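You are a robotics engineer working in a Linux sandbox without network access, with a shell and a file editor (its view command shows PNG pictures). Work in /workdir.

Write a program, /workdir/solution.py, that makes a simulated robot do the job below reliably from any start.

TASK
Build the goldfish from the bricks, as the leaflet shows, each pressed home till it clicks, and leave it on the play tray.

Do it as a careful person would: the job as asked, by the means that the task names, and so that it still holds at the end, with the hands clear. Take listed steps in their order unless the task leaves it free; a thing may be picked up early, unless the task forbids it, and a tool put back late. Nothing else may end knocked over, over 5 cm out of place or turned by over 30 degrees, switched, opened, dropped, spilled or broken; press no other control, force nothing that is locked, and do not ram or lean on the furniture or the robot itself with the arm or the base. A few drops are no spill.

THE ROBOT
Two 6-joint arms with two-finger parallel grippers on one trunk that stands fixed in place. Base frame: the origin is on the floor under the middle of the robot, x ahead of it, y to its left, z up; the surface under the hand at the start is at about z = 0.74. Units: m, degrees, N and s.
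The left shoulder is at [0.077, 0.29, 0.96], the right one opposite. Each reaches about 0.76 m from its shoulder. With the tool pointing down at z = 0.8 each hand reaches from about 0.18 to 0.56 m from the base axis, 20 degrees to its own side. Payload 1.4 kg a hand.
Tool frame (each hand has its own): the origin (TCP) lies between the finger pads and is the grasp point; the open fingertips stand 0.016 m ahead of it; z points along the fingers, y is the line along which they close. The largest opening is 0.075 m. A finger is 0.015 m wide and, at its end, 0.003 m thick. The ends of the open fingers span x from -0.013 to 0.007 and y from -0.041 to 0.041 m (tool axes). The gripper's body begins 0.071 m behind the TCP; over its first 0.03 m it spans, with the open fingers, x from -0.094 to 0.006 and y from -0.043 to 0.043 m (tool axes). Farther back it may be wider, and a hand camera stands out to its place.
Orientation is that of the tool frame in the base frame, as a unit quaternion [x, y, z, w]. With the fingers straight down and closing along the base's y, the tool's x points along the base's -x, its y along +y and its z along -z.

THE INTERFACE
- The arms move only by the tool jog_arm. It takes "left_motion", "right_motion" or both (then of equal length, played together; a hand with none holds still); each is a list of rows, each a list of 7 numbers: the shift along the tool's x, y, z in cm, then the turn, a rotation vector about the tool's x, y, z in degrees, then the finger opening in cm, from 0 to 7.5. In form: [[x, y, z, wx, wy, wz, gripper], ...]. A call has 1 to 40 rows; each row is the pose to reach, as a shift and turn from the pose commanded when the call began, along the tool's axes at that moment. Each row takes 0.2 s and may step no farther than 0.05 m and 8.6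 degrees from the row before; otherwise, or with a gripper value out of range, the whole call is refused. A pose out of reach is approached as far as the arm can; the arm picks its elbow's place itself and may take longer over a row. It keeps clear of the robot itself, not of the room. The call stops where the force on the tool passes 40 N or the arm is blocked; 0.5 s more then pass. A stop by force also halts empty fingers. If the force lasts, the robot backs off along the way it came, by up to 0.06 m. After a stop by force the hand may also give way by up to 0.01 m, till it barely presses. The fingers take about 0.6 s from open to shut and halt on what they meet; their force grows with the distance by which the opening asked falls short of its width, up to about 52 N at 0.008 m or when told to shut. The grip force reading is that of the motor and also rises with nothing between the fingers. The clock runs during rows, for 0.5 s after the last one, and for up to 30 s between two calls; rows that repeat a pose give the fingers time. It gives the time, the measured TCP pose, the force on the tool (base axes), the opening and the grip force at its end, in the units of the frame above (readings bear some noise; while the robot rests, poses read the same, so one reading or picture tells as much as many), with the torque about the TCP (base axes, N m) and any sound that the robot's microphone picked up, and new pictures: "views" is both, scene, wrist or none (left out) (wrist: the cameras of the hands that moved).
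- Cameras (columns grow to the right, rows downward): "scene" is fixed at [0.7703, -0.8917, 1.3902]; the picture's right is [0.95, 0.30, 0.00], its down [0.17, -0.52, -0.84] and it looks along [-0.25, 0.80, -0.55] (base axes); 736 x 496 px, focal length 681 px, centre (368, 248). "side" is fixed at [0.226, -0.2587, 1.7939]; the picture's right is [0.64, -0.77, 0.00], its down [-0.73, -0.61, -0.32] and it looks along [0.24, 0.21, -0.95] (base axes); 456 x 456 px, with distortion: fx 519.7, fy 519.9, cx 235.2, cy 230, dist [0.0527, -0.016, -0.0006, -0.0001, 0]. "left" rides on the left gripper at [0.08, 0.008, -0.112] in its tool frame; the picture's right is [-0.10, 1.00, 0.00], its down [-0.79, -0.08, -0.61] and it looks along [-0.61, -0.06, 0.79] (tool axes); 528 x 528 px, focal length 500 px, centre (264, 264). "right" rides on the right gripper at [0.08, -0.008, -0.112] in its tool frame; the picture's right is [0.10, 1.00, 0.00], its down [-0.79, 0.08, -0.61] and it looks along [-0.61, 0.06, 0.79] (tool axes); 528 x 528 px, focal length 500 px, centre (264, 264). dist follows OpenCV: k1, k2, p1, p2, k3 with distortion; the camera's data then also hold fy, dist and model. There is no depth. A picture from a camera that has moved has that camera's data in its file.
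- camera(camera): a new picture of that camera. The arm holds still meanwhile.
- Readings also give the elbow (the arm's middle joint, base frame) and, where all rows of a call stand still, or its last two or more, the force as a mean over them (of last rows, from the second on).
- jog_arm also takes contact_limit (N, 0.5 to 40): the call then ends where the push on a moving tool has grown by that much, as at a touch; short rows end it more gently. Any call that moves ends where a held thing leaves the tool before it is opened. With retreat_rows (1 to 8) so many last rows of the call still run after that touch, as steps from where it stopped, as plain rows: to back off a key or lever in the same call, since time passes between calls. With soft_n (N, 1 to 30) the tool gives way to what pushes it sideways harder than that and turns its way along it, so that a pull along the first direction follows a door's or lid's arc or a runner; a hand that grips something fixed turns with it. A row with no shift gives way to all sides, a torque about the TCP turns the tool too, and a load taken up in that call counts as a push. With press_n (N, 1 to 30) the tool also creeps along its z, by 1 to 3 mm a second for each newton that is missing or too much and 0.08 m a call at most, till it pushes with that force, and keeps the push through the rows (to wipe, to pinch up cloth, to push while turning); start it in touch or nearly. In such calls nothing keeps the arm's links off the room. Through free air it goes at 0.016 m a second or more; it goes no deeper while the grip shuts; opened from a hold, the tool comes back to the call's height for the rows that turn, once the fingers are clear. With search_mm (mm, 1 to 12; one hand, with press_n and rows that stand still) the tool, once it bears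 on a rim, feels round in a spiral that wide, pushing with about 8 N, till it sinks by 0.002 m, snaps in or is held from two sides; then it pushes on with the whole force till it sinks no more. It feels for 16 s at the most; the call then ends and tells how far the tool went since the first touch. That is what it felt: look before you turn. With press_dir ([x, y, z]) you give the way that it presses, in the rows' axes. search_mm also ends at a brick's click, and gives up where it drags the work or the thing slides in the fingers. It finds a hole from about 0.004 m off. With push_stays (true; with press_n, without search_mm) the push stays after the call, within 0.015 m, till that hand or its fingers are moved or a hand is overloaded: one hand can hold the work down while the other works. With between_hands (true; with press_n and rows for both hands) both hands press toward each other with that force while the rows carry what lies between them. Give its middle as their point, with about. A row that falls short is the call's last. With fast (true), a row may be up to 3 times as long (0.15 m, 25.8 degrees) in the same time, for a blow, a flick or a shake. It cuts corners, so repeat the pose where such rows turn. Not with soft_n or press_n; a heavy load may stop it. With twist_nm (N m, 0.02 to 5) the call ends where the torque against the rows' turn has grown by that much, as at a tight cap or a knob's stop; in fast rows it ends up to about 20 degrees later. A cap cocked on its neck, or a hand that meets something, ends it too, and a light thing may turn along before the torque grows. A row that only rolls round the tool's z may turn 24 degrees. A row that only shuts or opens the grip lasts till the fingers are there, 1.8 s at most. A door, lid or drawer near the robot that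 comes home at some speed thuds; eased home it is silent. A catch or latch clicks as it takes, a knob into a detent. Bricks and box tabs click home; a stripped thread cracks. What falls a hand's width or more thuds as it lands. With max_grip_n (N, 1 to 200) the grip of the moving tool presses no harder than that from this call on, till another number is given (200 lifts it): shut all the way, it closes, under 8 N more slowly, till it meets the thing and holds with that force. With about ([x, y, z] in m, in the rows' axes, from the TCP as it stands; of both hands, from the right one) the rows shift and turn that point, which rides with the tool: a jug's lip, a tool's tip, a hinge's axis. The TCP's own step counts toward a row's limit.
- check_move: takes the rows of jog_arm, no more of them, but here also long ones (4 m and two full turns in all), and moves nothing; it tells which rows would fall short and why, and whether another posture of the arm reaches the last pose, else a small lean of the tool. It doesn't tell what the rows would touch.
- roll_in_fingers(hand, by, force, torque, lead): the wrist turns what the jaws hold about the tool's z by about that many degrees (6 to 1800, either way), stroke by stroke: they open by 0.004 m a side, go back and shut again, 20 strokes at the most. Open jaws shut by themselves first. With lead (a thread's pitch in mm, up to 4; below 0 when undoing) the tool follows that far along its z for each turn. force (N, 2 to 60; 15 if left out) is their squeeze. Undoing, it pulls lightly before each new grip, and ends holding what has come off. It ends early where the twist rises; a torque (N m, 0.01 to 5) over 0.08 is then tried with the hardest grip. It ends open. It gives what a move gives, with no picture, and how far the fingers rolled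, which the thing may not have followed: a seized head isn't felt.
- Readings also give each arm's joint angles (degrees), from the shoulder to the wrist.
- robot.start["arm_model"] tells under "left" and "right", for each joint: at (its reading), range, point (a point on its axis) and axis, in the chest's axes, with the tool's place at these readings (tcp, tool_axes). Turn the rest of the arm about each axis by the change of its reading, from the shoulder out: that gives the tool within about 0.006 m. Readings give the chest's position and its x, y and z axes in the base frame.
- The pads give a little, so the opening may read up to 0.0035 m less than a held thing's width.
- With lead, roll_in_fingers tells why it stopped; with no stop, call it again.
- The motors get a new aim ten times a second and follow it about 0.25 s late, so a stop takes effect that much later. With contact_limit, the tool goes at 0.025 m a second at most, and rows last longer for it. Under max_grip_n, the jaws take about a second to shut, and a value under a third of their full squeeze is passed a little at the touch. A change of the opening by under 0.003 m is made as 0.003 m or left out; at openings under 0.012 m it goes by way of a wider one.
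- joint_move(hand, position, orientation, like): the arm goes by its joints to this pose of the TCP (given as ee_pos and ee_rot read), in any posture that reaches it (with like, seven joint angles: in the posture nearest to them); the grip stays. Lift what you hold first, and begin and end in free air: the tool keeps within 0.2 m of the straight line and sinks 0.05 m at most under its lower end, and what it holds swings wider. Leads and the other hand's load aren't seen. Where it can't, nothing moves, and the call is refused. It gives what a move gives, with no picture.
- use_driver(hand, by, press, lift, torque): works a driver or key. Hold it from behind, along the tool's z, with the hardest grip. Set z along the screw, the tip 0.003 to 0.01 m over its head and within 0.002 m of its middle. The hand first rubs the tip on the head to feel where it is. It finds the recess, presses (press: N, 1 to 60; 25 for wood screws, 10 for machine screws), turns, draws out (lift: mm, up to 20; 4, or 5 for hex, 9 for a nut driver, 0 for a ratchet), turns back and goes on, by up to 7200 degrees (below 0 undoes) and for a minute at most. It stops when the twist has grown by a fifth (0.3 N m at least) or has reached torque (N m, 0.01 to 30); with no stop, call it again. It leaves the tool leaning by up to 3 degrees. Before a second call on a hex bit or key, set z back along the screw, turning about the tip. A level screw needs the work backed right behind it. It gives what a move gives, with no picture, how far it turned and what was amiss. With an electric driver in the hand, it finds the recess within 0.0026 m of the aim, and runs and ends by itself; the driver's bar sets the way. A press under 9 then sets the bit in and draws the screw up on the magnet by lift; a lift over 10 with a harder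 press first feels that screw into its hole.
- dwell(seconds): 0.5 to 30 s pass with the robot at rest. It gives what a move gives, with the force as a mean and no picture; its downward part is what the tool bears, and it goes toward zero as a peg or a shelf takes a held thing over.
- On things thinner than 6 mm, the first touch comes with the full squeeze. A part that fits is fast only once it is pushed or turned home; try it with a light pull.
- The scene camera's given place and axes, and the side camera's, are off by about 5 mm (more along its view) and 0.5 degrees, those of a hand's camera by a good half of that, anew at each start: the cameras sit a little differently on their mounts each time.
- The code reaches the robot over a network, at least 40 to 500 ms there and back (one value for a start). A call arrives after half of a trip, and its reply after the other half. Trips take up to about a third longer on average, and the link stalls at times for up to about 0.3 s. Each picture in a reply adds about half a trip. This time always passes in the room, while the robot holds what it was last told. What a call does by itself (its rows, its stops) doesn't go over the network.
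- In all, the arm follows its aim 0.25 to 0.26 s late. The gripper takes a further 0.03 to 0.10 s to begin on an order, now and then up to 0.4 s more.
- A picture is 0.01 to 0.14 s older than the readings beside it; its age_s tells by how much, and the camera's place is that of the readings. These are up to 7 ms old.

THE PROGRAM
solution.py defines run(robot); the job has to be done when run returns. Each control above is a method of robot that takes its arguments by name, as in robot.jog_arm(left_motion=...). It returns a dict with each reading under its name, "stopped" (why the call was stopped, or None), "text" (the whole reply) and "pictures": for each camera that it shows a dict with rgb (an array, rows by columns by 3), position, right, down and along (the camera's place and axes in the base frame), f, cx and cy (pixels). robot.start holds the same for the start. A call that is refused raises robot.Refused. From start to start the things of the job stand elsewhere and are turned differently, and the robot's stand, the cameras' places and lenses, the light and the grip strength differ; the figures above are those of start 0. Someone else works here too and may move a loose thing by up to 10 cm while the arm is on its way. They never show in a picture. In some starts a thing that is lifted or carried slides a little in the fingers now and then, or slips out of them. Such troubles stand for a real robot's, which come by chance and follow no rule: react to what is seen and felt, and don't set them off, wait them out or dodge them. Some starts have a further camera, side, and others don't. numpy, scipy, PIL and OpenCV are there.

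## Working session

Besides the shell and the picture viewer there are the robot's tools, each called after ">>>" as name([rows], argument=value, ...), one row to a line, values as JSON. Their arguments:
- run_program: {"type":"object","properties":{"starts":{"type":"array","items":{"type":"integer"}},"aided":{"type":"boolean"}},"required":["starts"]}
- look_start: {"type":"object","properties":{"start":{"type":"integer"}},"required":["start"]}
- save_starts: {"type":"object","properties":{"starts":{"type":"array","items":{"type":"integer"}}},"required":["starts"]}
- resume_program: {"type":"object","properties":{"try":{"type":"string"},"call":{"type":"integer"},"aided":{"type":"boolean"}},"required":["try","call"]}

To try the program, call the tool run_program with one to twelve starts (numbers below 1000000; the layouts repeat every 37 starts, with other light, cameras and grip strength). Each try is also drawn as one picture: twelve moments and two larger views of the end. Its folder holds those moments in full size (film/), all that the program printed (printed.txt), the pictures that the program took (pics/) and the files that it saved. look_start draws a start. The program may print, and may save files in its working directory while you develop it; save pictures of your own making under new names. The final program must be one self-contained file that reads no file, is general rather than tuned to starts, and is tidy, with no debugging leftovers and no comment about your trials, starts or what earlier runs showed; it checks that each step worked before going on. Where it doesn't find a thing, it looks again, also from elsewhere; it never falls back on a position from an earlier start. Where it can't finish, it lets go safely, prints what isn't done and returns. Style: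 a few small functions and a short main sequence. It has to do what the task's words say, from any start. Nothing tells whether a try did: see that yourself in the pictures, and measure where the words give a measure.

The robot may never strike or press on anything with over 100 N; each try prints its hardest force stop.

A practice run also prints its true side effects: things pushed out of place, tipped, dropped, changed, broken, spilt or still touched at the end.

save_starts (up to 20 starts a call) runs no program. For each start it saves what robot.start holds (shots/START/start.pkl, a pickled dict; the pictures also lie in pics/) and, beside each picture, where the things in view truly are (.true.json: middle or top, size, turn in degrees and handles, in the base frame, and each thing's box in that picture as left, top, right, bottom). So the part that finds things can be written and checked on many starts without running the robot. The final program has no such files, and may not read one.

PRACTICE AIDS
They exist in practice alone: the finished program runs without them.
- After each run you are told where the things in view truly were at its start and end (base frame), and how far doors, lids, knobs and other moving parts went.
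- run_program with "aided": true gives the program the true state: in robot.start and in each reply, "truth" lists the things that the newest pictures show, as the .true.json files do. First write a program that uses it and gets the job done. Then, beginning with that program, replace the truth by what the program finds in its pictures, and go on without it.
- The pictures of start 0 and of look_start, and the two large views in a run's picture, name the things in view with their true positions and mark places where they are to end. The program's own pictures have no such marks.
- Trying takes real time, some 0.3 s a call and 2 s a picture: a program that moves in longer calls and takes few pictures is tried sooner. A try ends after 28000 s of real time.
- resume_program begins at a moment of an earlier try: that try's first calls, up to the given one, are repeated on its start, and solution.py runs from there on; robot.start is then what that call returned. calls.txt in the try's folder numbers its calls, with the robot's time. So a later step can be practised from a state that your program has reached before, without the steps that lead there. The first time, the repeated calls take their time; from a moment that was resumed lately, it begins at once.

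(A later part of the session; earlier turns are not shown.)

```bash
cd /workdir && cat src/d_plan.py src/e_scene.py; cat dev/trace.py dev/tap.py dev/short.py dev/ed.py; cat dev/sumr.py dev/ts.sh
```

```text
# ---------------------------------------------------------------- planning grips

TILTS = (-12, -5, 2, 9, 16, 23, 30, 36, 42)
STEEPEST_FIT = 25


@cache
def hand_points(shut, wide, grow):
    """Points on the gripper's body, its camera and its fingers as they open from `shut` to `wide`."""
    points = []
    for z in np.r_[16:-14:-3, -14:-60:-7] / 1000:
        flare = np.interp(-z, [-0.016, 0.056], [-0.0066, -0.067])
        thick = np.interp(-z, [-0.016, 0.0114, 0.03, 0.056], [0.0026, 0.0075, 0.0147, 0.03])
        points += [(x, side * y, z) for x in np.linspace(flare - grow, 0.006 + grow, 5)
                   for y in np.linspace(shut / 2 - 0.001, wide / 2 + thick + grow, 3) for side in (1, -1)]
    body = np.mgrid[-0.1:0.014:7j, -0.06:0.06:7j, -0.1:-0.058:2j]
    camera = np.mgrid[0.066:0.112:4j, -0.028:0.028:4j, -0.144:-0.1:4j]
    wrist = np.mgrid[-0.12:0.03:2j, -0.075:0.075:2j, -0.18:0:1j]
    return np.vstack([points, *(grid.reshape(3, -1).T for grid in (body, camera, wrist))])


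def clear_of(parts, points, grow=0.0):
    return not any(shape.touches(apply(inv(pose), points), grow) for shape, pose in parts)


class Grip:
    """A way to hold something: the tool's pose in the thing's axes, and how awkward that is."""

    def __init__(self, yaw, tilt, tip, width, cost, play=0.007, above=0.0):
        self.tilt, self.width, self.wide = tilt, width, min(width + 2 * play, WIDEST)
        self.tip = np.array(tip) + 0.006 * abs(np.sin(np.radians(tilt))) * UP
        self.pose = frame(pointing(yaw, tilt), self.tip) @ flat(0, 0, -FINGERTIP)
        self.approach, self.by_stud, self.midway = raised(self.pose, above), above < 0, not above and tip[2] > PLATE
        self.cost = cost + min((tilt - 6) ** 2 / 400, abs(tilt - 6) / 10)


@cache
def grips(shape):
    """The ways to take an upright brick by its sides; an eye may be taken by its stud, too."""
    found = []
    for yaw in range(0, 360, 30 if shape.form == 'round' else 90):
        length, width = 2 * shape.extent[:2][::-1 if yaw % 180 else 1]
        by_lip = shape.form == 'slope' and yaw % 180
        heights = {0.0012: 0} if shape.height == PLATE or by_lip else {0.007: 0, 0.011: 0.3}
        for tilt, height, shift in product(TILTS, heights, (0, -0.008, 0.008) if length > 0.04 else (0,)):
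            tip = turn('z', yaw) @ (shift, 0, height)
            found.append(Grip(yaw, tilt, tip, width, heights[height] + 0.4 * (width > 0.04) + 2 * bool(by_lip)))
        if shape is EYE:
            found += [Grip(yaw, tilt, (0, 0, shape.height + 0.0002), 2 * STUD_RADIUS, 1.5 + abs(tilt) / 10, 0.009, -0.002)
                      for tilt in TILTS if abs(tilt) < 20]
    return found


@cache
def odd_grips(shape):
    """The ways to take a brick by its sides from any direction, at need only by one end."""
    found = []
    for yaw, tilt in product(range(0, 360, 15 if shape.form == 'round' else 90), range(-172, 180, 8)):
        length, width = 2 * shape.extent[:2][::-1 if yaw % 180 else 1]
        height = PLATE if shape.form == 'slope' and yaw % 180 else shape.height
        way = pointing(yaw, tilt)[:, 2]
        inside = min(length / norm(way[:2]), height / abs(way[2])) / 2
        tips = [((0.012 - inside) * way, 0), ((0.006 - inside) * way, 1.5)] \
            + [((0.005 - length / 2) * unit(way * (1, 1, 0)), 3)] * (shape.form != 'round')
        found += [Grip(yaw, tilt, tip + (height / 2 - 0.006 * norm(way[:2])) * UP, width, cost, 0.005)
                  for tip, cost in tips]
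    return found


class Step:
    """One brick of the leaflet: the studs that take it, the ways off its neighbours and the grips that fit there."""

    def __init__(self, shape, place, earlier):
        self.shape, self.place = shape, place
        self.near = near = [(shape, inv(self.place) @ place) for shape, place in alone(BASE) + earlier]
        studs = np.vstack([apply(place, np.insert(shape.studs, 2, shape.height, 1)) for shape, place in near])
        self.studs = studs[(np.abs(studs) < (*self.shape.extent[:2], 0.001)).all(1)]
        self.centre = self.studs.mean(0)
        flanks = self.shape.edges[:, :3] * (1, 1, 0) + PLATE / 2 * UP
        ways = np.array([(1, 0, 0), (-1, 0, 0), (0, 1, 0), (0, -1, 0)])
        level = [(shape, place) for shape, place in near if abs(place[2, 3]) < 0.001]
        self.ways = ways[[not clear_of(level, flanks - 0.002 * way) for way in ways]]
        self.grips = [grip for grip in grips(self.shape) if grip.tilt < STEEPEST_FIT and self.allows(grip, 0.001)]
        self.tools = np.array([grip.pose for grip in self.grips])
        self.costs = np.array([grip.cost + 60 * norm((grip.tip - self.centre)[:2])
                               + 2 * (grip.midway and not self.allows(grip, 0.002)) for grip in self.grips])

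    def allows(self, grip, margin):
        """A grip midway up a brick needs its margin downward as well."""
        return self.suits(raised(grip.pose, -margin * grip.midway), grip.width, margin)

    def suits(self, tool, width, margin=0.0):
        """Whether the hand, at this pose in the brick's axes, keeps off what is built already."""
        return clear_of(self.near, apply(tool, hand_points(width, width + 0.004, margin)))


def strain(arm, tools):
    """How awkward it is for an arm to work at each tool pose and a little above it; infinite if it can't."""
    tools = arm.as_read(tools)
    spare = np.minimum(leeway(arm.hand, tools), leeway(arm.hand, raised(tools, 0.025)) + 0.3)
    return np.interp(spare, [0.45, 1, 1.6], [7, 1, 0], left=np.inf)


def cheapest(costs):
    """The indices of the finite costs, the lowest first."""
    order = np.argsort(costs, axis=None)[:np.isfinite(costs).sum()]
    return zip(*np.unravel_index(order, np.shape(costs)))


def seat_costs(arm, step, base):
    """By grip, the cost of fitting a brick. Into a corner it has to be drawn along the plane of the arm."""
    seat = base @ step.place
    slants = step.ways @ seat[:3, :3].T @ arm.swing(seat)[:, 0]
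    return strain(arm, seat @ step.tools) + step.costs + 15 * min(slants.max(initial=0), -slants.min(initial=0))


def direct_costs(scene, step, pose):
    """By arm, spin and grip: the cost of taking a brick from `pose` to its seat without changing the grip."""
    sources = spins(step.shape, pose)[:, None] @ step.tools
    seats = np.array([seat_costs(arm, step, scene.base) for arm in scene.arms])
    seats[seats > seats.min() + 3.5] = np.inf
    return np.array([strain(arm, sources) + seat for arm, seat in zip(scene.arms, seats)])


def direct_route(scene, step, brick, pose):
    """Arm, grip and source pose for fitting the brick in one go if it lay at `pose`, or None."""
    for hand, spin, number in cheapest(direct_costs(scene, step, pose)):
        grip, source = step.grips[number], spins(step.shape, pose)[spin]
        if scene.room_for(grip, source, brick) and scene.room_for(grip, scene.base @ step.place, brick, model=False):
            return scene.arms[hand], grip, source
    return None


def ferry_route(scene, brick, options, target):
    """Arm, grip and source pose for moving a loose brick to the target, or None."""
    tools, costs = np.array([grip.pose for grip in options]), np.array([grip.cost for grip in options])
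    sources = spins(brick.shape, brick.pose)
    costs = [strain(arm, sources[:, None] @ tools) + strain(arm, target @ tools) + costs for arm in scene.arms]
    for hand, spin, number in cheapest(np.array(costs)):
        if scene.room_for(options[number], sources[spin], brick) and scene.room_for(options[number], target, brick):
            return scene.arms[hand], options[number], sources[spin]
    return None


def detour(scene, step, brick):
    """A route to a free spot from which the brick can be fitted in one go, and the pose for it there, if any."""
    stops = [flat(*spot, TRAY_TOP, yaw_of(scene.base) + yaw) for spot in scene.free_spots(brick)
             for yaw in range(0, brick.shape.period, 30)]
    options = [grip for grip in grips(brick.shape) if norm(grip.tip[:2]) < 0.001 and not grip.by_stud]
    tools, costs = np.array([grip.pose for grip in options]), np.array([grip.cost for grip in options])
    fetch = [strain(arm, spins(brick.shape, brick.pose)[:, None] @ tools).min(0) + costs for arm in scene.arms]
    totals = [min((cost + strain(arm, stop @ tools)).min() for arm, cost in zip(scene.arms, fetch))
              + direct_costs(scene, step, stop).min() + norm((stop - brick.pose)[:2, 3]) for stop in stops]
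    for number, in cheapest(np.array(totals)):
        route = ferry_route(scene, brick, options, stops[number])
        if route and direct_route(scene, step, brick, stops[number]):
            return route, stops[number]
    return None, None


def rescue_route(scene, brick):
    """Arm, grip and source pose for picking up a brick that lies awkwardly, from as near its top as possible."""
    options = odd_grips(brick.shape)
    tools, costs = brick.pose @ np.array([grip.pose for grip in options]), np.array([grip.cost for grip in options])
    costs += np.where(tools[:, 2, 2] < -np.cos(np.radians(max(TILTS) + 3)), 0, np.inf)
    for hand, number in cheapest(np.array([strain(arm, tools) + costs for arm in scene.arms])):
        if scene.room_for(options[number], brick.pose, brick):
            return scene.arms[hand], options[number], brick.pose
    raise Trouble(f"the {brick.shape.name} can't be gripped where it lies")


def parking_place(scene, arm):
    """A free pose on the tray at which the arm can set its brick down, as upright as its grip allows."""
    load, tool, here = arm.load, inv(arm.load.pose), arm.tool()[:2, 3]
    tilt = np.degrees(np.arctan2(-tool[2, 0], -tool[2, 2]))
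    lean = frame(tool[:3, :3] @ turn('y', tilt - np.clip(tilt, -36, max(TILTS))) @ tool[:3, :3].T)
    lean = flat(*-apply(lean, load.shape.middle)[:2], -apply(lean, load.shape.edges[:, :3])[:, 2].min()) @ lean
    stops = np.array([flat(*spot, TRAY_TOP, yaw) @ lean for spot in scene.free_spots(load) for yaw in range(0, 360, 15)])
    for number, in cheapest(strain(arm, stops @ tool) + 10 * norm(stops[:, :2, 3] - here, axis=1)):
        points = apply(stops[number] @ tool, hand_points(arm.width(), arm.width() + 0.014, 0.002))
        if scene.clear(points + 0.004 * UP):
            return stops[number]
    raise Trouble(f"there is no room to set the {load.shape.name} down")


def tamping_route(scene, step):
    """Arm and grip for pressing with the fingertips on a brick that is built in, or None if it is covered."""
    studs = step.shape.studs
    top = np.r_[step.centre[:2].clip(studs.min(0), studs.max(0)), step.shape.height + STUD_HEIGHT + 0.001]
    options = [Grip(yaw, tilt, apply(step.place, top), 0.0, 0, 0.0023, 0.005)
               for yaw in range(0, 360, 30) for tilt in TILTS[1:6]]
    tools, costs = np.array([grip.pose for grip in options]), np.array([grip.cost for grip in options])
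    for hand, number in cheapest(np.array([strain(arm, scene.base @ tools) + costs
                                           + 3 * norm((arm.tool() - scene.base)[:3, 3]) for arm in scene.arms])):
        if scene.room_for(options[number], scene.base):
            return scene.arms[hand], options[number]
    return None


@cache
def plate_grips():
    """The ways to take the base plate by a short run of its studs."""
    found = []
    for yaw, tilt, (x, y) in product(range(0, 360, 90), TILTS[1:7], BASE.studs):
        if (np.abs((x, y)) + np.abs(turn('z', yaw)[:2, 1]) * PITCH < BASE.extent[:2]).all():
            tip = np.array([x, y, PLATE + 0.0004]) + turn('z', yaw) @ (0.004 * np.clip(tilt / 20, -1, 1), 0, 0)
            found.append(Grip(yaw, tilt, tip, 2 * (PITCH + STUD_RADIUS), 15 * np.hypot(x, y) + abs(tilt) / 15, 0.002))
    return found


def plate_route(scene, target):
    """Arm and grip for sliding the base plate to the target, or None."""
    tools, costs = np.array([grip.pose for grip in plate_grips()]), np.array([grip.cost for grip in plate_grips()])
    bricks = [(shape, pose) for shape, pose in scene.things() if shape is not BASE]
    for hand, number in cheapest(np.array([strain(arm, scene.base @ tools) + strain(arm, target @ tools) + costs
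                                           for arm in scene.arms])):
        grip = plate_grips()[number]
        if clear_of(bricks, apply(scene.base @ grip.pose, hand_points(grip.width, grip.wide, 0.004))) \
                and scene.room_for(grip, target, model=False):
            return scene.arms[hand], grip
    return None


def workload(scene, steps):
    """A function that tells how much work the steps would be with the base plate at a given pose."""
    lying = [[brick.pose for brick in scene.loose if brick.shape is step.shape] for step in steps]
    fetch = [[np.min([strain(arm, spins(step.shape, pose)[:, None] @ step.tools).min(0) for pose in poses]
                     + [np.full(len(step.grips), 2.5)], axis=0) + step.costs for step, poses in zip(steps, lying)]
             for arm in scene.arms]
    tools = np.vstack([step.place @ step.tools for step in steps])
    firsts = np.cumsum([0] + [len(step.grips) for step in steps[:-1]])

    def work(base):
        costs = np.minimum(*(np.hstack(cost) + strain(arm, base @ tools) for arm, cost in zip(scene.arms, fetch)))
        return np.minimum.reduceat(costs, firsts).clip(None, 40).sum()
    return work


# ---------------------------------------------------------------- what is where

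EASEL_LEAN = np.tan(np.radians(27))


class Scene:
    """The arms, the tray, the base plate with what is built on it, and the loose bricks."""

    def __init__(self, arms, tray, base):
        self.arms, self.tray, self.base = arms, tray, base
        self.built, self.loose, self.merit = alone(BASE), [], 0.6

    def facing(self, pose):
        """A bare base plate looks the same both ways round: it keeps the end that was meant for the head."""
        return max(spins(BASE, pose)[:1 + (len(self.built) == 1)], key=lambda pose: pose[:3, 0] @ self.base[:3, 0])

    def merge(self, seen, wanted):
        """Keeps, of the known and the newly seen bricks, the surest ones that the wanted shapes allow."""
        bricks, self.loose = sorted(self.loose + seen, key=lambda brick: -brick.score), []
        for brick in bricks:
            middle = apply(brick.pose, brick.shape.middle)
            if sum(known.shape is brick.shape for known in self.loose) < wanted.count(brick.shape) \
                    and self.within_reach(middle) and clear_of(self.things(), middle[None], 0.002):
                self.loose.append(brick)

    def within_reach(self, point):
        along, beyond, height = apply(inv(self.tray), point)
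        return abs(along) < TRAY_HALF[0] + 0.12 and -TRAY_HALF[1] - 0.15 < beyond < TRAY_HALF[1] + 0.01 and height > -0.008

    def things(self, without=None, model=True):
        return [(brick.shape, brick.pose) for brick in self.loose if brick is not without] \
            + [(shape, self.base @ place) for shape, place in self.built if model]

    def clear(self, points, without=None, model=True, grow=0.0):
        """Whether the points keep off the table, the bricks and the leaflet that leans behind the tray."""
        _, beyond, height = apply(inv(self.tray), points).T
        return height.min() > -0.006 and (beyond - height * EASEL_LEAN).max() < TRAY_HALF[1] + 0.012 \
            and clear_of(self.things(without, model), points, grow)

    def room_for(self, grip, pose, without=None, model=True):
        return self.clear(apply(pose @ grip.pose, hand_points(grip.width, grip.wide, 0.002)), without, model)

    def on_tray(self, points, margin):
        return (np.abs(apply(inv(self.tray), points)[:, :2]) < TRAY_HALF - margin).all()

    def free_spots(self, brick):
        """Places on the tray where the brick could lie, turned any way."""
        radius = norm(brick.shape.extent[:2])
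        ends = TRAY_HALF - radius - 0.022
        spots = apply(self.tray, np.mgrid[-1:1:25j, -1:1:9j, 0:1].reshape(3, -1).T * (*ends, 0))
        disc = np.vstack([circle(0, 0, 0.003, share * radius + 0.008, 16)[:, :3] for share in (0, 0.5, 1)])
        return [spot[:2] for spot in spots if clear_of(self.things(brick), spot + disc, 0.003)]

    def plate_places(self):
        """Poses to which the base plate can slide straight over the tray."""
        rim = BASE.edges[BASE.edges[:, 2] == 0][::4, :3] + 0.003 * UP
        for along, across, yaw in product(np.arange(-6, 7) * 0.02, np.arange(-12, 13) * 0.012, range(-30, 31, 10)):
            shift = self.tray[:3, :2] @ (along, across)
            way = [flat(*self.base[:3, 3] + share * shift, yaw_of(self.base) + share * yaw) for share in (1, 0.75, 0.5)]
            if self.on_tray(apply(way[0], BASE.corners), 0.018) \
                    and clear_of(self.things(model=False), np.vstack([apply(pose, rim) for pose in way]), 0.016):
                yield way[0]
import sys as _sys, copy as _copy
_G = globals(); _R = {}
def say(*a): print(len(_R['r'].log) - 1, *a, flush=True, file=_R['f'])
def _wrap(owner, name, after=None, before=None):
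    f = owner[name] if isinstance(owner, dict) else getattr(owner, name)
    def g(*a, **k):
        if before: before(*a, **k)
        try: r = f(*a, **k)
        except Trouble as e:
            if not getattr(e, 'told', 0): e.told = 1; say('TROUBLE in', name, e)
            raise
        if after: after(r, *a, **k)
        return r
    if isinstance(owner, dict): owner[name] = g
    else: setattr(owner, name, g)
def xy(p): return None if p is None else np.r_[p[:3, 3] * 1000, yaw_of(p), lean_of(p)].round(1)
def _state(job):
    sc = job.scene; sh = [s for s, _ in LEAFLET]
    if sc is None: return None
    return dict(tray=sc.tray, base=sc.base, built=[(sh.index(s), p) for s, p in sc.built[1:]], loose=[(sh.index(b.shape), b.pose, b.score) for b in sc.loose], hand=job.arm and job.arm.hand, merit=sc.merit,
                arms={a.hand: dict(error=a.error, offset=a.offset.copy(), mount=a.mount, command=a.command, opening=a.opening, clicks=a.clicks, lags=a.lags.copy(), load=a.load and (sh.index(a.load.shape), a.load.pose, a.load.score)) for a in job.arms})
def _note(tag): _R['r'].note(tag, _state(_R['job']))
_wrap(Job, '__init__', lambda r, job, robot: _R.update(job=job))
_wrap(Arm, 'view', lambda r, a: _note('view'))
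_wrap(Arm, 'play', lambda r, a, *x, **k: [say('   ', l) for l in extra(a.reply)[0] if not l.startswith('stops so')])
_wrap(Arm, 'level', lambda r, a, *x: say('level', a.hand, mm(frame(a.error))[3:], a.offset * 1e3, xy(r)))
_wrap(_G, 'fit', lambda r, *a, **k: _R.update(merit=round(r[1], 2)))
_wrap(_G, 'calibrate', lambda r, *a: say('mount', mm(r[0]), round(r[1], 2)))
_wrap(_G, 'find_tray', lambda r, *a: say('tray', xy(r[0]), round(r[1], 2)))
_wrap(_G, 'find_model', lambda r, *a: say('find_model', xy(r[0]), round(r[1], 2)))
_wrap(_G, 'note_bricks', lambda r, job, *a, **k: say('noted', job.arm.hand, len(job.scene.loose), 'of', len(job.left_to_do()), [(b.shape.name, round(float(b.score), 2)) for b in job.scene.loose if b.score < .68]))
_wrap(_G, 'see_brick', lambda r, sc, v, b, pose, wide: say('  see', b.shape.name, mm(inv(pose) @ r), _R['merit']))
_wrap(_G, 'see_model'); _wrap(_G, 'see_load', lambda r, a, *x: say('    load', mm(inv(_R['lp']) @ a.load.pose), round(a.load.score, 2)), lambda a, *x: _R.update(lp=a.load.pose)); _wrap(_G, 'recover', None, lambda j: (_note('recover'), say('RECOVER'))); _wrap(_G, 'fetch'); _wrap(_G, 'travel')
_wrap(_G, 'straddle', lambda r, sc, a, grip, *x: say('  straddled', mm(inv(grip.pose) @ inv(r) @ a.tool())))
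_wrap(_G, 'take', lambda a, job, b, route, *x: say('  held', mm(route[1].pose @ a.load.pose), round(a.load.score, 2), a.width()),
      lambda job, b, route, *x: say(' take', b.shape.name, route[0].hand, 'yaw', round(yaw_of(route[1].pose @ flat(0, 0, 0, 90)) - 90), 'tilt', route[1].tilt, 'tip', route[1].tip * 1000, 'at', xy(route[2])))
_wrap(_G, 'put_down', None, lambda sc, a, pose, *x: say(' put_down', xy(pose)))
_wrap(_G, 'shift_plate', lambda r, job: say('plate', xy(job.scene.base)))
_wrap(_G, 'add_brick', lambda r, job, st: say('DONE', len(job.scene.built) - 1, 'unclicked', job.unclicked(), 'merit', round(job.scene.merit, 2), 'clock', job.arm.reply['clock'], 'real', round(time.time() - _R['r'].t0)),
      lambda job, st: (_note('step'), say('STEP', len(job.scene.built), st.shape.name)))
def _look(r, s, *a, **k):
    say('   ', _sys._getframe(2).f_code.co_name[:7].ljust(7), np.array([s.out * 1e3, s.across * 1e3, s.up * 1e3, s.gap * 1e3, s.turned, lean_of(inv(s.seat) @ s.brick)]), 'd', round(s.depth * 1e3, 2), 'm', round(s.arm.load.score, 2), round(s.scene.merit, 2), 'F', (s.arm.reply.get(s.arm.hand + '_mean force') or s.arm.value('ft_force'))[2])
_wrap(Seating, 'look', _look)
_wrap(Seating, 'come_near', lambda r, s: say('  attempt aim', s.aim * 1e3, 'away', s.arm.axes() @ s.away, 'side', s.side, 'q', s.arm.joints().round()))
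_wrap(_G, 'tamp', lambda r, job, st, f: say(' tamped', st.shape.name, r, 'unclicked', job.unclicked()))
_wrap(_G, 'feel_for_stud', lambda r, a: say('  felt', a.width()))
_wrap(_G, 'rescue_route', lambda r, *a: say('  rescue')); _wrap(_G, 'prepare'); _wrap(Seating, 'find_seat'); _wrap(_G, 'free_hand')
_wrap(_G, 'note_strays', lambda r, job, v: say('strays', [(b.shape.name, round(float(b.score), 2), xy(b.pose)) for b in job.scene.loose if b.astray() or b.score < .7]))
_run = run
def run(robot):
    robot = _R['r'] = Tap(robot); _R['f'] = open('trace.txt', 'w')
    try: _run(robot)
    except Exception: traceback.print_exc(file=_sys.stdout)
    finally: robot.save(); print('BUILT', _R['job'].scene and len(_R['job'].scene.built) - 1)


import pickle, time, traceback
class Tap:
    """dev only: records every call"""
    def __init__(s, robot):
        s._r, s.start, s.Refused, s.t0 = robot, robot.start, robot.Refused, time.time()
        s.log = [('start', {}, s.slim(robot.start), 0, 0)]; s.notes = []
    def slim(s, r):
        return {**r, 'pictures': {k: {a: b for a, b in p.items() if a != 'rgb'} for k, p in (r.get('pictures') or {}).items()}}
    def __getattr__(s, name):
        def call(**kw):
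            t = time.time(); r = getattr(s._r, name)(**kw); s.log.append((name, kw, s.slim(r), t - s.t0, time.time() - t)); return r
        return call
    def note(s, *a): s.notes.append((len(s.log) - 1,) + a)
    def save(s):
        pickle.dump((s.log, s.notes), open('log.pkl', 'wb'))
        print('real time', round(time.time() - s.t0), 'in calls', round(sum(l[4] for l in s.log)), 'calls', len(s.log), 'pictures', sum(len(l[2]['pictures']) for l in s.log), 'clock', s.log[-1][2].get('clock'))
np.set_printoptions(precision=2, suppress=True, linewidth=170)
def mm(T): 
    e = untwist(T); return np.r_[e[:3] * 1000, np.degrees(e[3:])]
def extra(r): return [l for l in r['text'].split('\n') if not l.startswith(('left_', 'right_', 'chest', 'clock', 'left joints', 'right joints'))], r['stopped']
PATIENCE = 4
def sub(path, old, new):
    path='/workdir/'+path; s=open(path).read(); assert s.count(old)==1,(path,old,s.count(old)); open(path,'w').write(s.replace(old,new))
def cut(path, a, b, new):
    path='/workdir/'+path; s=open(path).read(); i=s.index(a); j=s.index(b,i) if b else len(s); open(path,'w').write(s[:i]+new+s[j:])
import sys,glob,re
for d in sorted(glob.glob(f'/workdir/runs/{sys.argv[1]}*')):
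    L=open(d+'/trace.txt').read().split('\n'); out=[]; att=0; c0=None; tr=[]
    for l in L:
        w=l.split()
        if len(w)<2: continue
        if w[1]=='STEP' and c0 is None: c0=int(w[0])
        if w[1]=='attempt': att+=1
        if w[1]=='TROUBLE': tr.append(f'{w[0]}:'+' '.join(w[3:])[:70])
        if w[1]=='DONE': out.append(f'{w[2]}@{c0}:{int(w[0])-c0}'+'*'*(att-1)); att=0; c0=None
    print(d.split('/')[-1],' '.join(out)); print('    ',' | '.join(tr))
#!/bin/sh
# seating lines only; runs of line_up shortened to the last
/workdir/dev/tr.sh $1 $2 $3 | grep -v ' see \|stops so far\|straddled' | sed 's/ m 0\.[0-9]* 0\.[0-9]*//' | awk '{ if ($2=="line_up") {n++; l=$0} else { if (n) print l, "x" n; n=0; print } }' | cut -c1-105
```

```bash
cd /workdir && python dev/sumr.py 017 | cut -c1-700; cat dev/tr.sh; cat dev/lg.py; ls runs | tail -15; du -sh runs; df -h . | tail -1
```

```text
017_start29 1@14:15 2@29:28 3@57:21 4@78:35* 5@113:19 6@132:14 7@146:23 8@169:26 9@195:23 10@218:17 11@235:12 12@247:24 13@271:32* 14@303:24 15@327:39 16@366:21 17@387:15
     59:see_brick the green 2x2 round plate isn't where it was | 91:look the base plate has moved | 333:play the left arm was stopped: stopped in row 3 (left hand): the force
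017_start408 1@23:31 2@54:15 3@69:15 4@84:27 5@111:30 6@141:17 7@158:18 8@176:33 9@209:15 10@224:44* 11@268:23 12@291:25 13@316:34 14@350:29 15@379:116 16@495:14 17@509:59
     32:find_seat the seat isn't to be made out | 225:see_brick the orange 2x2 sloped brick isn't where it was | 382:see_brick the black 1x1 round brick isn't where it was | 416:take the black 1x1 round brick wasn't gripped squarely | 441:take the black 1x1 round brick wasn't gripped squarely
017_start409 1@23:19 2@42:17 3@59:18 4@77:28* 5@105:15 6@120:29* 7@149:27* 8@176:19 9@195:19 10@214:17 11@231:26* 12@257:33 13@290:39* 14@329:103*******
     100:look the base plate has moved | 101:play the right arm was stopped: stopped in row 2 (right hand): the for | 287:see_model the base plate isn't where it was | 408:add_brick the black 1x1 round brick didn't go onto its studs | 462:take the black 1x1 round brick wasn't gripped squarely | 485:take the black 1x1 round brick wasn't gripped squarely | 508:take the black 1x1 round brick wasn't gripped squarely | 532:take the black 1x1 round brick wasn't gripped squarely
017_start412 1@24:16 2@40:16 3@56:13 4@69:26 5@95:17 6@112:15 7@127:15
     160:see_model the base plate isn't where it was | 175:free_hand the base plate isn't to be seen | 180:rescue_route the orange 2x4 plate can't be gripped where it lies | 183:rescue_route the orange 2x4 plate can't be gripped where it lies
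017_start413 1@23:26 2@49:27* 3@76:12 4@88:134************* 5@222:15 6@237:33 7@270:29 8@299:17* 9@316:14 10@330:28 11@358:23 12@381:33 13@414:22 14@436:14 15@450:79* 16@529:42** 17@571:22
     154:add_brick the white 2x4 plate didn't go onto its studs | 477:take the black 1x1 round brick wasn't gripped squarely
017_start415 1@16:20* 2@36:15 3@51:15 4@66:16 5@82:15 6@97:16 7@113:14 8@127:17 9@144:17 10@161:23 11@184:16 12@200:15 13@215:16 14@231:18
     269:take the black 1x1 round brick wasn't gripped squarely | 293:take the black 1x1 round brick wasn't gripped squarely | 316:take the black 1x1 round brick wasn't gripped squarely | 320:travel the left arm didn't get where it was sent
017_start420 1@17:13 2@30:28 3@58:13 4@71:24* 5@95:18 6@113:20 7@133:22 8@155:30 9@185:28 10@213:16 11@229:25 12@254:40** 13@294:15
     230:see_brick the orange 2x2 brick isn't where it was | 328:take the black 1x1 round brick wasn't gripped squarely | 351:take the black 1x1 round brick wasn't gripped squarely | 374:take the black 1x1 round brick wasn't gripped squarely | 398:take the black 1x1 round brick wasn't gripped squarely
017_start425 1@25:17 2@42:23 3@65:25 4@90:25 5@115:16 6@131:16 7@147:17 8@164:15 9@179:16 10@195:15 11@210:34 12@244:16 13@260:38 14@298:36
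     105:look the base plate has moved | 212:see_brick the orange 2x2 brick isn't where it was | 288:see_model the base plate isn't where it was | 364:take the black 1x1 round brick wasn't gripped squarely | 388:take the black 1x1 round brick wasn't gripped squarely | 412:take the black 1x1 round brick wasn't gripped squarely | 436:take the black 1x1 round brick wasn't gripped squarely
017_start427 
     5:prepare the tray with the base plate isn't to be seen | 10:prepare the tray with the base plate isn't to be seen | 15:prepare the tray with the base plate isn't to be seen | 20:prepare the tray with the base plate isn't to be seen
017_start430 
     5:prepare the tray with the base plate isn't to be seen | 10:prepare the tray with the base plate isn't to be seen | 15:prepare the tray with the base plate isn't to be seen | 20:prepare the tray with the base plate isn't to be seen
017_start431 1@12:16 2@28:22 3@50:11 4@61:25 5@86:19 6@105:28 7@133:11 8@144:24 9@168:26 10@194:20 11@214:13 12@227:35 13@262:32* 14@294:21 15@315:62 16@377:46 17@423:25
     196:see_brick the orange 2x2 sloped brick isn't where it was | 335:take the black 1x1 round brick wasn't gripped squarely | 351:play the right arm was stopped: stopped in row 1 (right hand): the for | 395:straddle the fingers didn't get round the brick
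017_start443 1@15:16
     31:rescue_route the light blue 2x3 brick can't be gripped where it lies | 34:rescue_route the light blue 2x3 brick can't be gripped where it lies | 45:rescue_route the light blue 2x3 brick can't be gripped where it lies | 57:rescue_route the light blue 2x3 brick can't be gripped where it lies
#!/bin/sh
awk -v a=$2 -v b=$3 '$1+0>=a && $1+0<=b' /workdir/runs/$1/trace.txt | sed 's/  */ /g; s/\[ /[/g' | cut -c1-150
"""lg.py run from to : per call readings"""
from common import *
import solution as S
log,notes,pic=load_run(sys.argv[1])
for i in range(int(sys.argv[2]),int(sys.argv[3])+1):
    n,kw,r,*_=log[i]; h='left' if 'left_motion' in kw or kw.get('hand')=='left' else 'right'
    if h+'_ee_pos' not in r: print(i,n); continue
    rows=kw.get(h+'_motion',[[0]*7]); T=S.frame(S.Rotation.from_quat(r[h+'_ee_rot']).as_matrix(),r[h+'_ee_pos'])
    print(i,h[0],len(rows),'row',np.round(rows[-1][:3],2),'op %.1f'%(rows[-1][6]*10),'pos',(T[:3,3]*1e3).round(1),'w %.1f'%(r[h+'_grip_width']*1e3),'gf',r[h+'_grip_force'],'F',r[h+'_ft_force'],*(['q',S.inverse(h,T).round(1)] if '-q' in sys.argv else []),*[l for l in r['text'].split('\n') if l.startswith('heard')],'P'*len(r['pictures']))
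016_start383
016_start390
016_start399
017_start29
017_start408
017_start409
017_start412
017_start413
017_start415
017_start420
017_start425
017_start427
017_start430
017_start431
017_start443
2.5G	runs
/dev/vda        252G  4.5G   77G   6% /
```

```bash
cd /workdir/dev && ./tr.sh 017_start425 336 366 | head -30; python lg.py 017_start425 344 365; echo; ./tr.sh 017_start29 327 366 | head -60; python lg.py 017_start29 328 350
```

```text
336 see black 1x1 round brick [2.54 -2.2 -6.1 1.15 0.16 0.23] 0.68
337 see black 1x1 round brick [-0.04 0.95 0.96 -0.5 0.06 0. ] 0.68
337 straddled [-1.83 -0.09 -0.65 -0.21 -0.84 -0.02]
339 load [-0.93 0.75 0.92 -1.04 0.12 0. ] 0.7
339 held [-0.06 2.08 -0.64 -0.22 0.33 0.02] 0.7 0.0144
339 put_down [419.4 45.1 744. 71.8 0. ]
340 load [-0.35 0.19 0.14 -0.35 0.72 -0. ] 0.61
343 see black 1x1 round brick [0.86 -0.88 -0.36 0.72 0.55 -0.82] 0.68
343 take black 1x1 round brick left yaw -180 tilt 2 tip [0. 0. 19.61] at [420.8 47. 744. 41.1 0. ]
345 see black 1x1 round brick [-0.53 14.34 -2.59 0.07 0.67 -5.33] 0.65
346 see black 1x1 round brick [3.36 1.02 -0. -0.21 -0.5 4.62] 0.59
347 see black 1x1 round brick [-0.84 -0.18 0.01 -0.26 0.31 0.6 ] 0.59
347 straddled [2.2 0.86 0.16 0.42 0.19 0.73]
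363 felt 0.0199
364 TROUBLE in take the black 1x1 round brick wasn't gripped squarely
364 RECOVER
344 r 30 row [ -3.92 -56.1  -15.32] op 28.4 pos [ 210.  -474.1  959.1] w 28.5 gf 0.1 F [1.3, -1.2, 0.2] 
345 l 36 row [ 22.43 -41.74  15.81] op 27.4 pos [419.2  44.4 821.7] w 27.7 gf 0.1 F [0.6, 0.2, 1.6] P
346 l 8 row [ 1.02 -1.65  4.09] op 27.4 pos [409.6  56.5 777.6] w 27.7 gf 0.0 F [-1.1, -0.2, 1.1] P
347 l 10 row [ 0.18 -0.02  0.12] op 27.4 pos [414.3  58.2 778.6] w 27.7 gf 0.1 F [0.3, 0.2, 2.1] P
348 l 4 row [-0.07  0.42 -0.9 ] op 12.5 pos [413.6  58.8 778.5] w 14.4 gf 21.0 F [-1.4, 0.9, 0.2] 
349 l 4 row [-0.01 -0.09  0.01] op 20.0 pos [413.4  58.5 778.5] w 19.5 gf 0.1 F [-0.2, 0.3, 0.4] 
350 l 3 row [-0.07  0.03 -0.7 ] op 20.0 pos [410.5  60.5 778.9] w 19.5 gf 0.1 F [-0.6, 0.1, -0.9] 
351 l 4 row [-0.04 -0.37  0.66] op 12.5 pos [410.7  60.2 778.4] w 14.4 gf 19.3 F [0.2, -1.0, 0.3] 
352 l 4 row [-0.    0.04  0.05] op 20.0 pos [410.7  60.  778.4] w 19.5 gf 0.1 F [0.3, -0.4, -0.3] 
353 l 3 row [-0.05  0.03 -0.7 ] op 20.0 pos [408.9  61.5 778.9] w 19.5 gf 0.1 F [0.3, 0.0, -0.5] 
354 l 4 row [ 0.   -0.25  0.65] op 12.5 pos [409.   61.4 778.4] w 14.8 gf 19.7 F [0.6, -0.6, 0.5] 
355 l 4 row [0.   0.01 0.05] op 20.0 pos [408.9  61.  778.1] w 19.9 gf 0.1 F [0.5, 0.6, -0.4] 
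356 l 3 row [-0.07  0.03 -0.67] op 20.0 pos [406.8  63.4 778.5] w 19.9 gf 0.0 F [0.4, 0.1, -1.6] 
357 l 4 row [ 0.05 -0.33  0.66] op 12.5 pos [406.8  63.2 778.1] w 14.8 gf 20.0 F [0.8, -1.5, -0.1] 
358 l 4 row [-0.01  0.02  0.04] op 20.0 pos [406.8  63.3 778. ] w 19.9 gf 0.0 F [0.2, -0.1, 0.3] 
359 l 3 row [-0.03 -0.01 -0.69] op 20.0 pos [404.9  64.5 778.7] w 19.9 gf 0.0 F [0.1, -1.1, -1.3] 
360 l 4 row [-0.02 -0.22  0.64] op 12.5 pos [405.2  64.2 778.3] w 14.8 gf 19.9 F [1.2, -0.4, -0.2] 
361 l 4 row [0.   0.04 0.04] op 20.0 pos [404.9  64.1 778.2] w 19.9 gf 0.1 F [-0.7, -0.6, -0.3] 
362 l 3 row [-0.06 -0.02 -0.69] op 20.0 pos [403.3  65.7 778.8] w 19.9 gf 0.1 F [0.6, -0.3, -1.8] 
363 l 6 row [-0.05 -0.73  2.05] op 20.0 pos [402.   67.1 771.5] w 19.9 gf 0.0 F [-0.1, 0.1, 0.8] P
364 l 4 row [ 0.11  0.31 -0.69] op 0.0 pos [402.1  66.9 772.2] w 14.4 gf 53.9 F [1.5, -1.5, 3.6] 
365 l 4 row [-0.01  0.02 -0.07] op 28.4 pos [402.   67.  772.2] w 28.5 gf 0.1 F [0.7, -0.9, 0.8] 

327 DONE 14 unclicked 0 merit 0.67 clock 792.6 real 1470
327 STEP 15 black 1x1 round brick
327 take black 1x1 round brick left yaw -180 tilt 2 tip [0. 0. 19.61] at [431.2 203.2 744. 90. 0. ]
328 see black 1x1 round brick [-4.05 0.71 -3.34 0.07 -0.19 -4.28] 0.7
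329 see black 1x1 round brick [-1.6 0.59 0.17 -0. -0.2 -3.15] 0.65
329 straddled [0.77 1.77 0.97 -0.24 -0.45 -3.07]
333 TROUBLE in play the left arm was stopped: stopped in row 3 (left hand): the force on the tool passed its limit at 40 N (the readings are from afte
333 RECOVER
337 find_model [454.2 17.9 745.4 87.1 0.4] 0.68
337 level left [1.21 -0.19 0.76] [-0.53 1.87 -2.31] [454.2 19. 744. 87.1 0. ]
338 noted left 3 of 3 []
338 plate [454.2 19. 744. 87.1 0. ]
338 STEP 15 black 1x1 round brick
338 take black 1x1 round brick left yaw -90 tilt 2 tip [0. 0. 19.61] at [431.4 203.9 744. 60. 0. ]
339 see black 1x1 round brick [-2.62 -0.96 -4.87 0.97 0.34 3.07] 0.7
340 see black 1x1 round brick [-0.47 -0.34 0.58 0.05 -0.15 4.11] 0.65
340 straddled [1.25 0.44 2.09 -0.06 -1.02 4.23]
354 felt 0.0127
356 load [-2.43 0.23 0.51 -0.52 1.35 0. ] 0.72
356 held [-0.26 -7.75 -0.75 -1.18 0.95 4.11] 0.72 0.0081
357 level left [1.12 -0.33 0.76] [-0.53 1.87 -1.53] [453.2 18.6 744. 87. 0. ]
357 load [0.09 0.17 0.31 -0.36 -0.1 -0. ] 0.63
357 finish [-0.1 0.89 39.43 39.43 -0.17 0.57] d -0.22 m 0.63 0.63 F -0.9
358 come_ne [-10.36 -0.09 5.11 5.13 -0.21 1.02] d -0.22 m 0.61 0.65 F 1.5
358 attempt aim 0.0 away [-1.34 0.44 0. ] side -1 q [-30. 55. 55. 71. -0. -22.]
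359 line_up [-2.24 0.13 8.15 8.15 0.55 1.14] d -0.22 m 0.59 0.65 F 0.5
360 draw_in [-1.85 0.1 3.15 3.16 0.46 1.21] d -0.22 m 0.6 0.63 F 5.1
361 draw_in [-1.96 0.06 3.58 3.59 0.15 0.78] d -0.72 m 0.6 0.64 F 3.1
362 draw_in [0.1 0.06 2.39 2.39 0.29 0.85] d -1.21 m 0.61 0.64 F 1.7
363 heard: click
363 load [0.06 0.69 1.04 -0. -0.1 0. ] 0.53
363 press_h [0.13 0.03 0.07 0.07 0.26 0.42] d -1.21 m 0.52 0.64 F 10.6
366 DONE 15 unclicked 0 merit 0.63 clock 869.9 real 1580
366 STEP 16 red 2x3 sloped brick
366 take red 2x3 sloped brick left yaw -270 tilt 23 tip [0. 0. 3.54] at [624.7 184.2 744. -94.5 0. ]
328 l 30 row [-11.27   9.93   6.15] op 27.4 pos [431.3 200.8 815.7] w 27.3 gf 0.1 F [0.5, 0.2, -0.4] P
329 l 7 row [-0.16 -0.45  5.13] op 27.4 pos [432.3 196.5 776.2] w 27.3 gf 0.1 F [-1.1, 0.9, 0.9] P
330 l 4 row [-0.06  0.47 -0.71] op 12.5 pos [432.4 197.2 777. ] w 14.6 gf 13.9 F [-0.6, 1.3, -1.0] 
331 l 4 row [ 0.07  0.   -0.08] op 20.0 pos [432.7 197.3 777.2] w 19.5 gf 0.0 F [-1.5, 1.0, 0.2] 
332 l 3 row [-0.03  0.03 -0.69] op 20.0 pos [431.3 198.  778. ] w 19.5 gf 0.0 F [-0.1, 0.5, -1.4] 
333 l 4 row [ 0.09 -0.15  0.59] op 12.5 pos [431.8 198.2 778.4] w 11.7 gf 0.1 F [-0.9, 0.1, 0.2] 
334 l 4 row [0. 0. 0.] op 25.7 pos [431.7 197.8 778.5] w 25.7 gf 0.0 F [-0.3, 0.7, 0.0] 
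335 l 5 row [-0.31  0.2  -4.11] op 25.7 pos [429.5 199.2 810.4] w 25.7 gf 0.0 F [0.4, 0.0, -1.4] P
336 l 1 row [0 0 0] op 0.0 pos [430.  199.6 809.9] w 25.7 gf 0.0 F [0.0, -0.5, 0.0] 
337 l 24 row [-21.26  -8.39  -7.89] op 75.0 pos [328.4   1.  891.2] w 74.9 gf 0.2 F [1.1, -0.6, -0.2] P
338 l 8 row [-2.03 18.51  1.14] op 75.0 pos [316.1 184.5 896.6] w 74.9 gf 0.0 F [-0.6, 0.0, 0.4] P
339 l 11 row [-6.21  1.07 12.69] op 27.4 pos [431.9 201.4 820.3] w 27.0 gf 0.0 F [-2.3, 0.8, -0.1] P
340 l 7 row [ 0.38 -0.07  4.85] op 27.4 pos [430.7 199.6 775.5] w 27.0 gf 0.1 F [1.2, -1.2, 1.3] P
341 l 4 row [-0.37 -0.09 -0.63] op 12.5 pos [430.5 199.2 775.5] w 14.8 gf 15.6 F [0.0, 0.1, -0.3] 
342 l 4 row [-0.   -0.04  0.  ] op 20.0 pos [430.5 199.5 775.5] w 19.8 gf 0.0 F [0.2, -1.0, 0.0] 
343 l 3 row [-0.02  0.02 -0.69] op 20.0 pos [428.1 200.4 776.2] w 19.8 gf 0.1 F [0.2, -1.5, -0.8] 
344 l 4 row [ 0.29 -0.02  0.61] op 12.5 pos [428.2 200.3 775.9] w 14.8 gf 15.7 F [0.0, 0.1, 0.1] 
345 l 4 row [-0.01 -0.    0.03] op 20.0 pos [428.3 200.6 775.9] w 19.8 gf 0.1 F [-0.3, 0.8, -0.6] 
346 l 3 row [-0.03  0.02 -0.69] op 20.0 pos [426.2 200.6 776.4] w 19.8 gf 0.1 F [-0.3, 0.4, -0.4] 
347 l 4 row [ 0.22 -0.09  0.64] op 12.5 pos [426.3 200.9 776.2] w 14.8 gf 16.1 F [-0.8, 0.3, 0.4] 
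348 l 4 row [0.01 0.03 0.02] op 20.0 pos [426.5 201.2 776.4] w 19.8 gf 0.0 F [0.1, 0.3, -1.2] 
349 l 3 row [-0.03  0.02 -0.71] op 20.0 pos [423.9 201.6 777. ] w 19.8 gf 0.2 F [-1.0, 0.1, -1.6] 
350 l 4 row [ 0.27 -0.07  0.63] op 12.5 pos [424.  201.3 776.7] w 14.8 gf 15.7 F [-1.5, -0.8, -0.3] 
```

```bash
cd /workdir/dev && ./ts.sh 017_start409 329 432; cat e32.py | head -30
```

```text
329 tamped white 1x2 brick True unclicked 0
329 DONE 13 unclicked 0 merit 0.58 clock 979.2 real 1886
329 STEP 14 black 1x1 round brick
329 take black 1x1 round brick right yaw -180 tilt 23 tip [0. 0. 13.34] at [630.3 -205.7 744. 180. 0. ]
335 load [1. -3.75 -0.2 -0.36 -0.74 0. ] 0.67
335 held [-0.66 0.18 2.31 1.2 -1.57 -4.41] 0.67 0.0144
336 level right [0.22 0.14 -1.33] [-0.11 -5.36 -0.62] [476.4 -35.7 744. -78.1 0. ]
336 finish [-1.01 -1.65 31.2 31.2 -0.16 1.72] d 0.12 F 0.3
337 load [2.72 -0.22 1.92 -1.8 0.62 -0. ] 0.59
337 come_ne [-4.8 -0.09 10.4 10.4 0.18 2.17] d 0.12 F 1.6
337 attempt aim 0.0 away [-0.2 -0.98 0. ] side -1 q [24. 54. 58. 66. 24. -83.]
338 draw_in [0.26 -0.51 2.62 2.62 1.07 0.82] d 0.12 F 3.4
339 press_h [0.31 -0.45 2.6 2.6 -0.12 0.57] d 0.12 F 13.4
340 press_h [0.29 -0.43 2.59 2.58 -0.18 0.48] d 0.12 F 17.6
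341 press_h [0.31 -0.46 2.59 2.59 -0.1 0.5 ] d 0.12 F 20.2
342 press_h [0.33 -0.48 2.58 2.58 -0.1 0.43] d 0.12 F 24.0
344 draw_in [0.1 -0.28 2.56 2.56 -0.09 0.25] d 0.12 F 2.8
345 press_h [0.1 -0.29 2.62 2.61 -0.18 0.33] d 0.12 F 22.2
346 press_h [0.16 -0.32 2.6 2.6 -0.12 0.23] d 0.12 F 25.9
347 press_h [0.19 -0.31 2.64 2.64 -0.14 0.27] d 0.12 F 24.8
348 press_h [0.2 -0.34 2.6 2.6 -0.12 0.2 ] d 0.12 F 25.8
350 draw_in [2.29 -0.36 2.59 2.59 -0.03 0.17] d 0.12 F 2.5
351 back_of [1.21 -1.24 10.63 10.62 -0.01 0.61] d -1.06 F -1.6
352 come_ne [-3.95 -2.16 7.31 7.32 -0.67 1.99] d -1.06 F 0.3
352 attempt aim 0.0 away [-0.21 -0.98 0. ] side -1 q [24. 54. 59. 65. 23. -82.]
353 line_up [-4.31 -0.22 7.24 7.25 -0.79 2.32] d -1.06 F -0.7 x1
354 draw_in [0.59 -0.35 3.19 3.19 0.16 0.61] d -1.06 F 3.6
355 press_h [0.66 -0.34 3.19 3.2 -0.04 0.5 ] d -1.06 F 24.4
357 draw_in [0.69 -0.34 3.27 3.26 -0.2 0.61] d -1.06 F 2.1
358 draw_in [1.24 -0.38 3.23 3.23 -0.29 0.56] d -1.06 F 5.0
359 back_of [-1.17 -1.32 8.98 8.99 -0.36 1.14] d -2.23 F -0.8
360 come_ne [-4.35 -2.95 7.96 7.96 0.39 0.41] d -2.23 F 0.2
360 attempt aim 0.0 away [-0.21 -0.98 -0. ] side -1 q [24. 53. 60. 65. 23. -82.]
362 line_up [-2.49 -0.15 6.84 6.85 0.39 1.18] d -2.23 F 0.1 x2
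363 draw_in [-2.2 -0.21 4.02 4.01 0.18 1. ] d -2.23 F 7.5
364 draw_in [1.07 -0.78 4.04 4.03 0. 0.95] d -2.23 F 1.0
365 back_of [-1.6 -0.73 9.42 9.42 -0.08 0.8 ] d -2.2 F -1.0
366 come_ne [-2.86 -3.28 8.74 8.74 0.34 0.24] d -2.2 F 0.1
366 attempt aim 0.4 away [-0.21 -0.98 -0. ] side -1 q [24. 53. 59. 65. 23. -82.]
368 line_up [-4.63 0.44 9.81 9.81 -0.45 1.76] d -2.2 F 1.2 x2
369 draw_in [-2.72 -0.15 4.13 4.14 -0.57 2.02] d -2.2 F 5.3
370 draw_in [-2.55 -0.09 4.19 4.19 -0.86 2.85] d -2.17 F 1.4
371 draw_in [1.14 -0.43 3.81 3.81 -0.22 1.12] d -1.97 F 3.2
372 back_of [-0.22 -0.43 10.5 10.5 -0.15 1.55] d -1.97 F -0.8
373 come_ne [-2.85 -2.97 6.74 6.75 0.52 0.21] d -1.97 F 0.0
373 attempt aim -0.4 away [-0.21 -0.98 0. ] side -1 q [24. 54. 58. 65. 23. -82.]
377 line_up [-0.9 -0.53 7.28 7.28 0.47 0.84] d -1.97 F -0.6 x4
378 draw_in [-0.68 -0.48 3.82 3.82 0.57 1.36] d -1.97 F 6.8
379 draw_in [-0.59 -0.49 3.85 3.85 0.52 1.18] d -1.97 F 4.1
380 draw_in [0.62 -0.48 3.85 3.85 0.19 0.8 ] d -1.97 F 3.0
381 draw_in [0.79 -0.49 3.85 3.84 0.05 0.79] d -1.97 F 5.5
382 draw_in [-0.27 -0.48 3.78 3.77 0.11 0.85] d -1.97 F 5.5
383 press_h [-0.23 -0.48 3.8 3.8 -0.02 0.8 ] d -1.97 F 23.7
385 draw_in [-0.5 -0.51 3.85 3.85 0.22 0.99] d -1.97 F 4.6
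386 press_h [-0.5 -0.51 3.95 3.94 -0.08 0.44] d -1.97 F 24.8
388 draw_in [-0.71 -0.49 3.88 3.87 0. 0.65] d -1.97 F 6.4
389 press_h [-0.71 -0.49 3.91 3.9 -0.15 0.52] d -1.97 F 23.5
391 back_of [-3.14 -0.45 9.08 9.09 -0.82 1.13] d -1.97 F -1.9
392 come_ne [-3.63 -3.44 9.48 9.48 0.46 0.41] d -1.97 F 0.6
392 attempt aim 0.8 away [-0.21 -0.98 -0. ] side -1 q [24. 53. 59. 65. 23. -82.]
396 line_up [-4.85 0.74 6.53 6.54 0.33 1.25] d -1.97 F -0.6 x4
397 draw_in [-4.23 0.57 3.98 3.99 -0.1 1.47] d -1.97 F 4.4
398 draw_in [-3.15 0.29 4.04 4.05 -0.46 2.08] d -1.99 F 1.5
399 draw_in [-1.13 -0.15 4.06 4.07 -0.34 1.85] d -1.99 F 3.1
400 back_of [0.11 -0.1 14.23 14.23 0.03 1.39] d -1.91 F 1.0
401 come_ne [-4.66 -3.63 7.49 7.49 0.22 0.27] d -1.91 F -0.4
401 attempt aim -0.8 away [-0.21 -0.98 -0. ] side -1 q [24. 54. 58. 66. 23. -82.]
404 line_up [-2.69 -0.88 8.51 8.51 -0.26 0.92] d -1.91 F 0.2 x3
405 draw_in [-0.81 -1.11 3.81 3.81 0.19 1.12] d -1.91 F 7.0
406 draw_in [-0.76 -1.14 3.8 3.8 0.21 1.11] d -1.91 F 3.1
407 draw_in [0.83 -1.74 3.93 3.93 -0.21 0.79] d -2.24 F 5.3
408 back_of [0.41 -1.78 13.51 13.51 -0.24 0.76] d -2.25 F -1.7
408 TROUBLE in add_brick the black 1x1 round brick didn't go onto its studs
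408 RECOVER
410 find_model [477. -40.8 740.3 -78. 1.2] 0.6
410 level right [1.08 -0.66 -1.32] [-0.11 -5.36 0.82] [478. -37.9 744. -78. 0. ]
410 put_down [431.7 -155.3 744. 120. 0. ]
411 load [0.98 0.04 0.81 -0.23 0.76 -0. ] 0.66
414 plate [478. -37.9 744. -78. 0. ]
414 STEP 14 black 1x1 round brick
414 take black 1x1 round brick right yaw 0 tilt -5 tip [0. 0. 7.52] at [429.5 -154.1 744. -30.1 0. ]
419 load [1.04 -0.33 -1.12 -0.21 0.35 -0. ] 0.61
419 held [0.9 -0. 0.67 -0.44 1.12 0.13] 0.61 0.0144
420 level right [0.23 -0.83 -1.32] [-0.11 -5.36 0.57] [474.2 -36.8 744. -77.6 0. ]
420 finish [3.3 -1.42 37.35 37.35 -0.11 0.6 ] d -0.8 F 1.2
421 come_ne [-1.03 0.74 18.07 18.08 -0.45 0.91] d -0.8 F 4.8
421 attempt aim 0.0 away [-0.16 -0.99 -0. ] side -1 q [21. 52. 62. 65. 4. 98.]
427 line_up [-3.42 0.21 7.78 7.79 0.66 1.18] d -0.8 F -0.3 x6
428 draw_in [-0.24 -0.37 1.76 1.76 0.33 0.86] d -0.8 F 2.9
429 heard: click
429 press_h [-0.23 -0.43 -0.95 -0.95 0.37 0.55] d -0.8 F 12.6
432 DONE 14 unclicked 0 merit 0.57 clock 1251.6 real 2601
432 STEP 15 black 1x1 round brick
432 take black 1x1 round brick right yaw 30 tilt 30 tip [0. 0. 10.] at [637.8 -249.9 744. -30. 0. ]
import glob,re,sys
for d in sorted(glob.glob(f'/workdir/runs/{sys.argv[1]}*')):
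    out=[]; name=None
    for l in open(d+'/trace.txt'):
        w=l.replace('[',' ').replace(']',' ').split()
        if len(w)<2: continue
        if w[1]=='STEP': name=w[2]; last=None; held=None; d0=None
        if w[1]=='take': stud='19.' in l.split('tip')[1][:22] or '20.' in l.split('tip')[1][:22]
        if w[1]=='straddled': sz=w[4]
        if w[1]=='held': held=w[2],w[4]
        if w[1]=='finish' and d0 is None: d0=w[w.index('d')+1]
        if w[1]=='press_h': last=float(w[w.index('d')+1])+float(w[4])/0.8
        if w[1]=='DONE' and last is not None: out.append(f'{name}:{float(d0):.1f}/{last:.1f}' if name not in('14','15') else f'\n   EYE{"s"*stud} straddle z {sz} held xz {held} d0 {d0} true {last:.1f}  ')
    print(d[-3:],' '.join(out))
```

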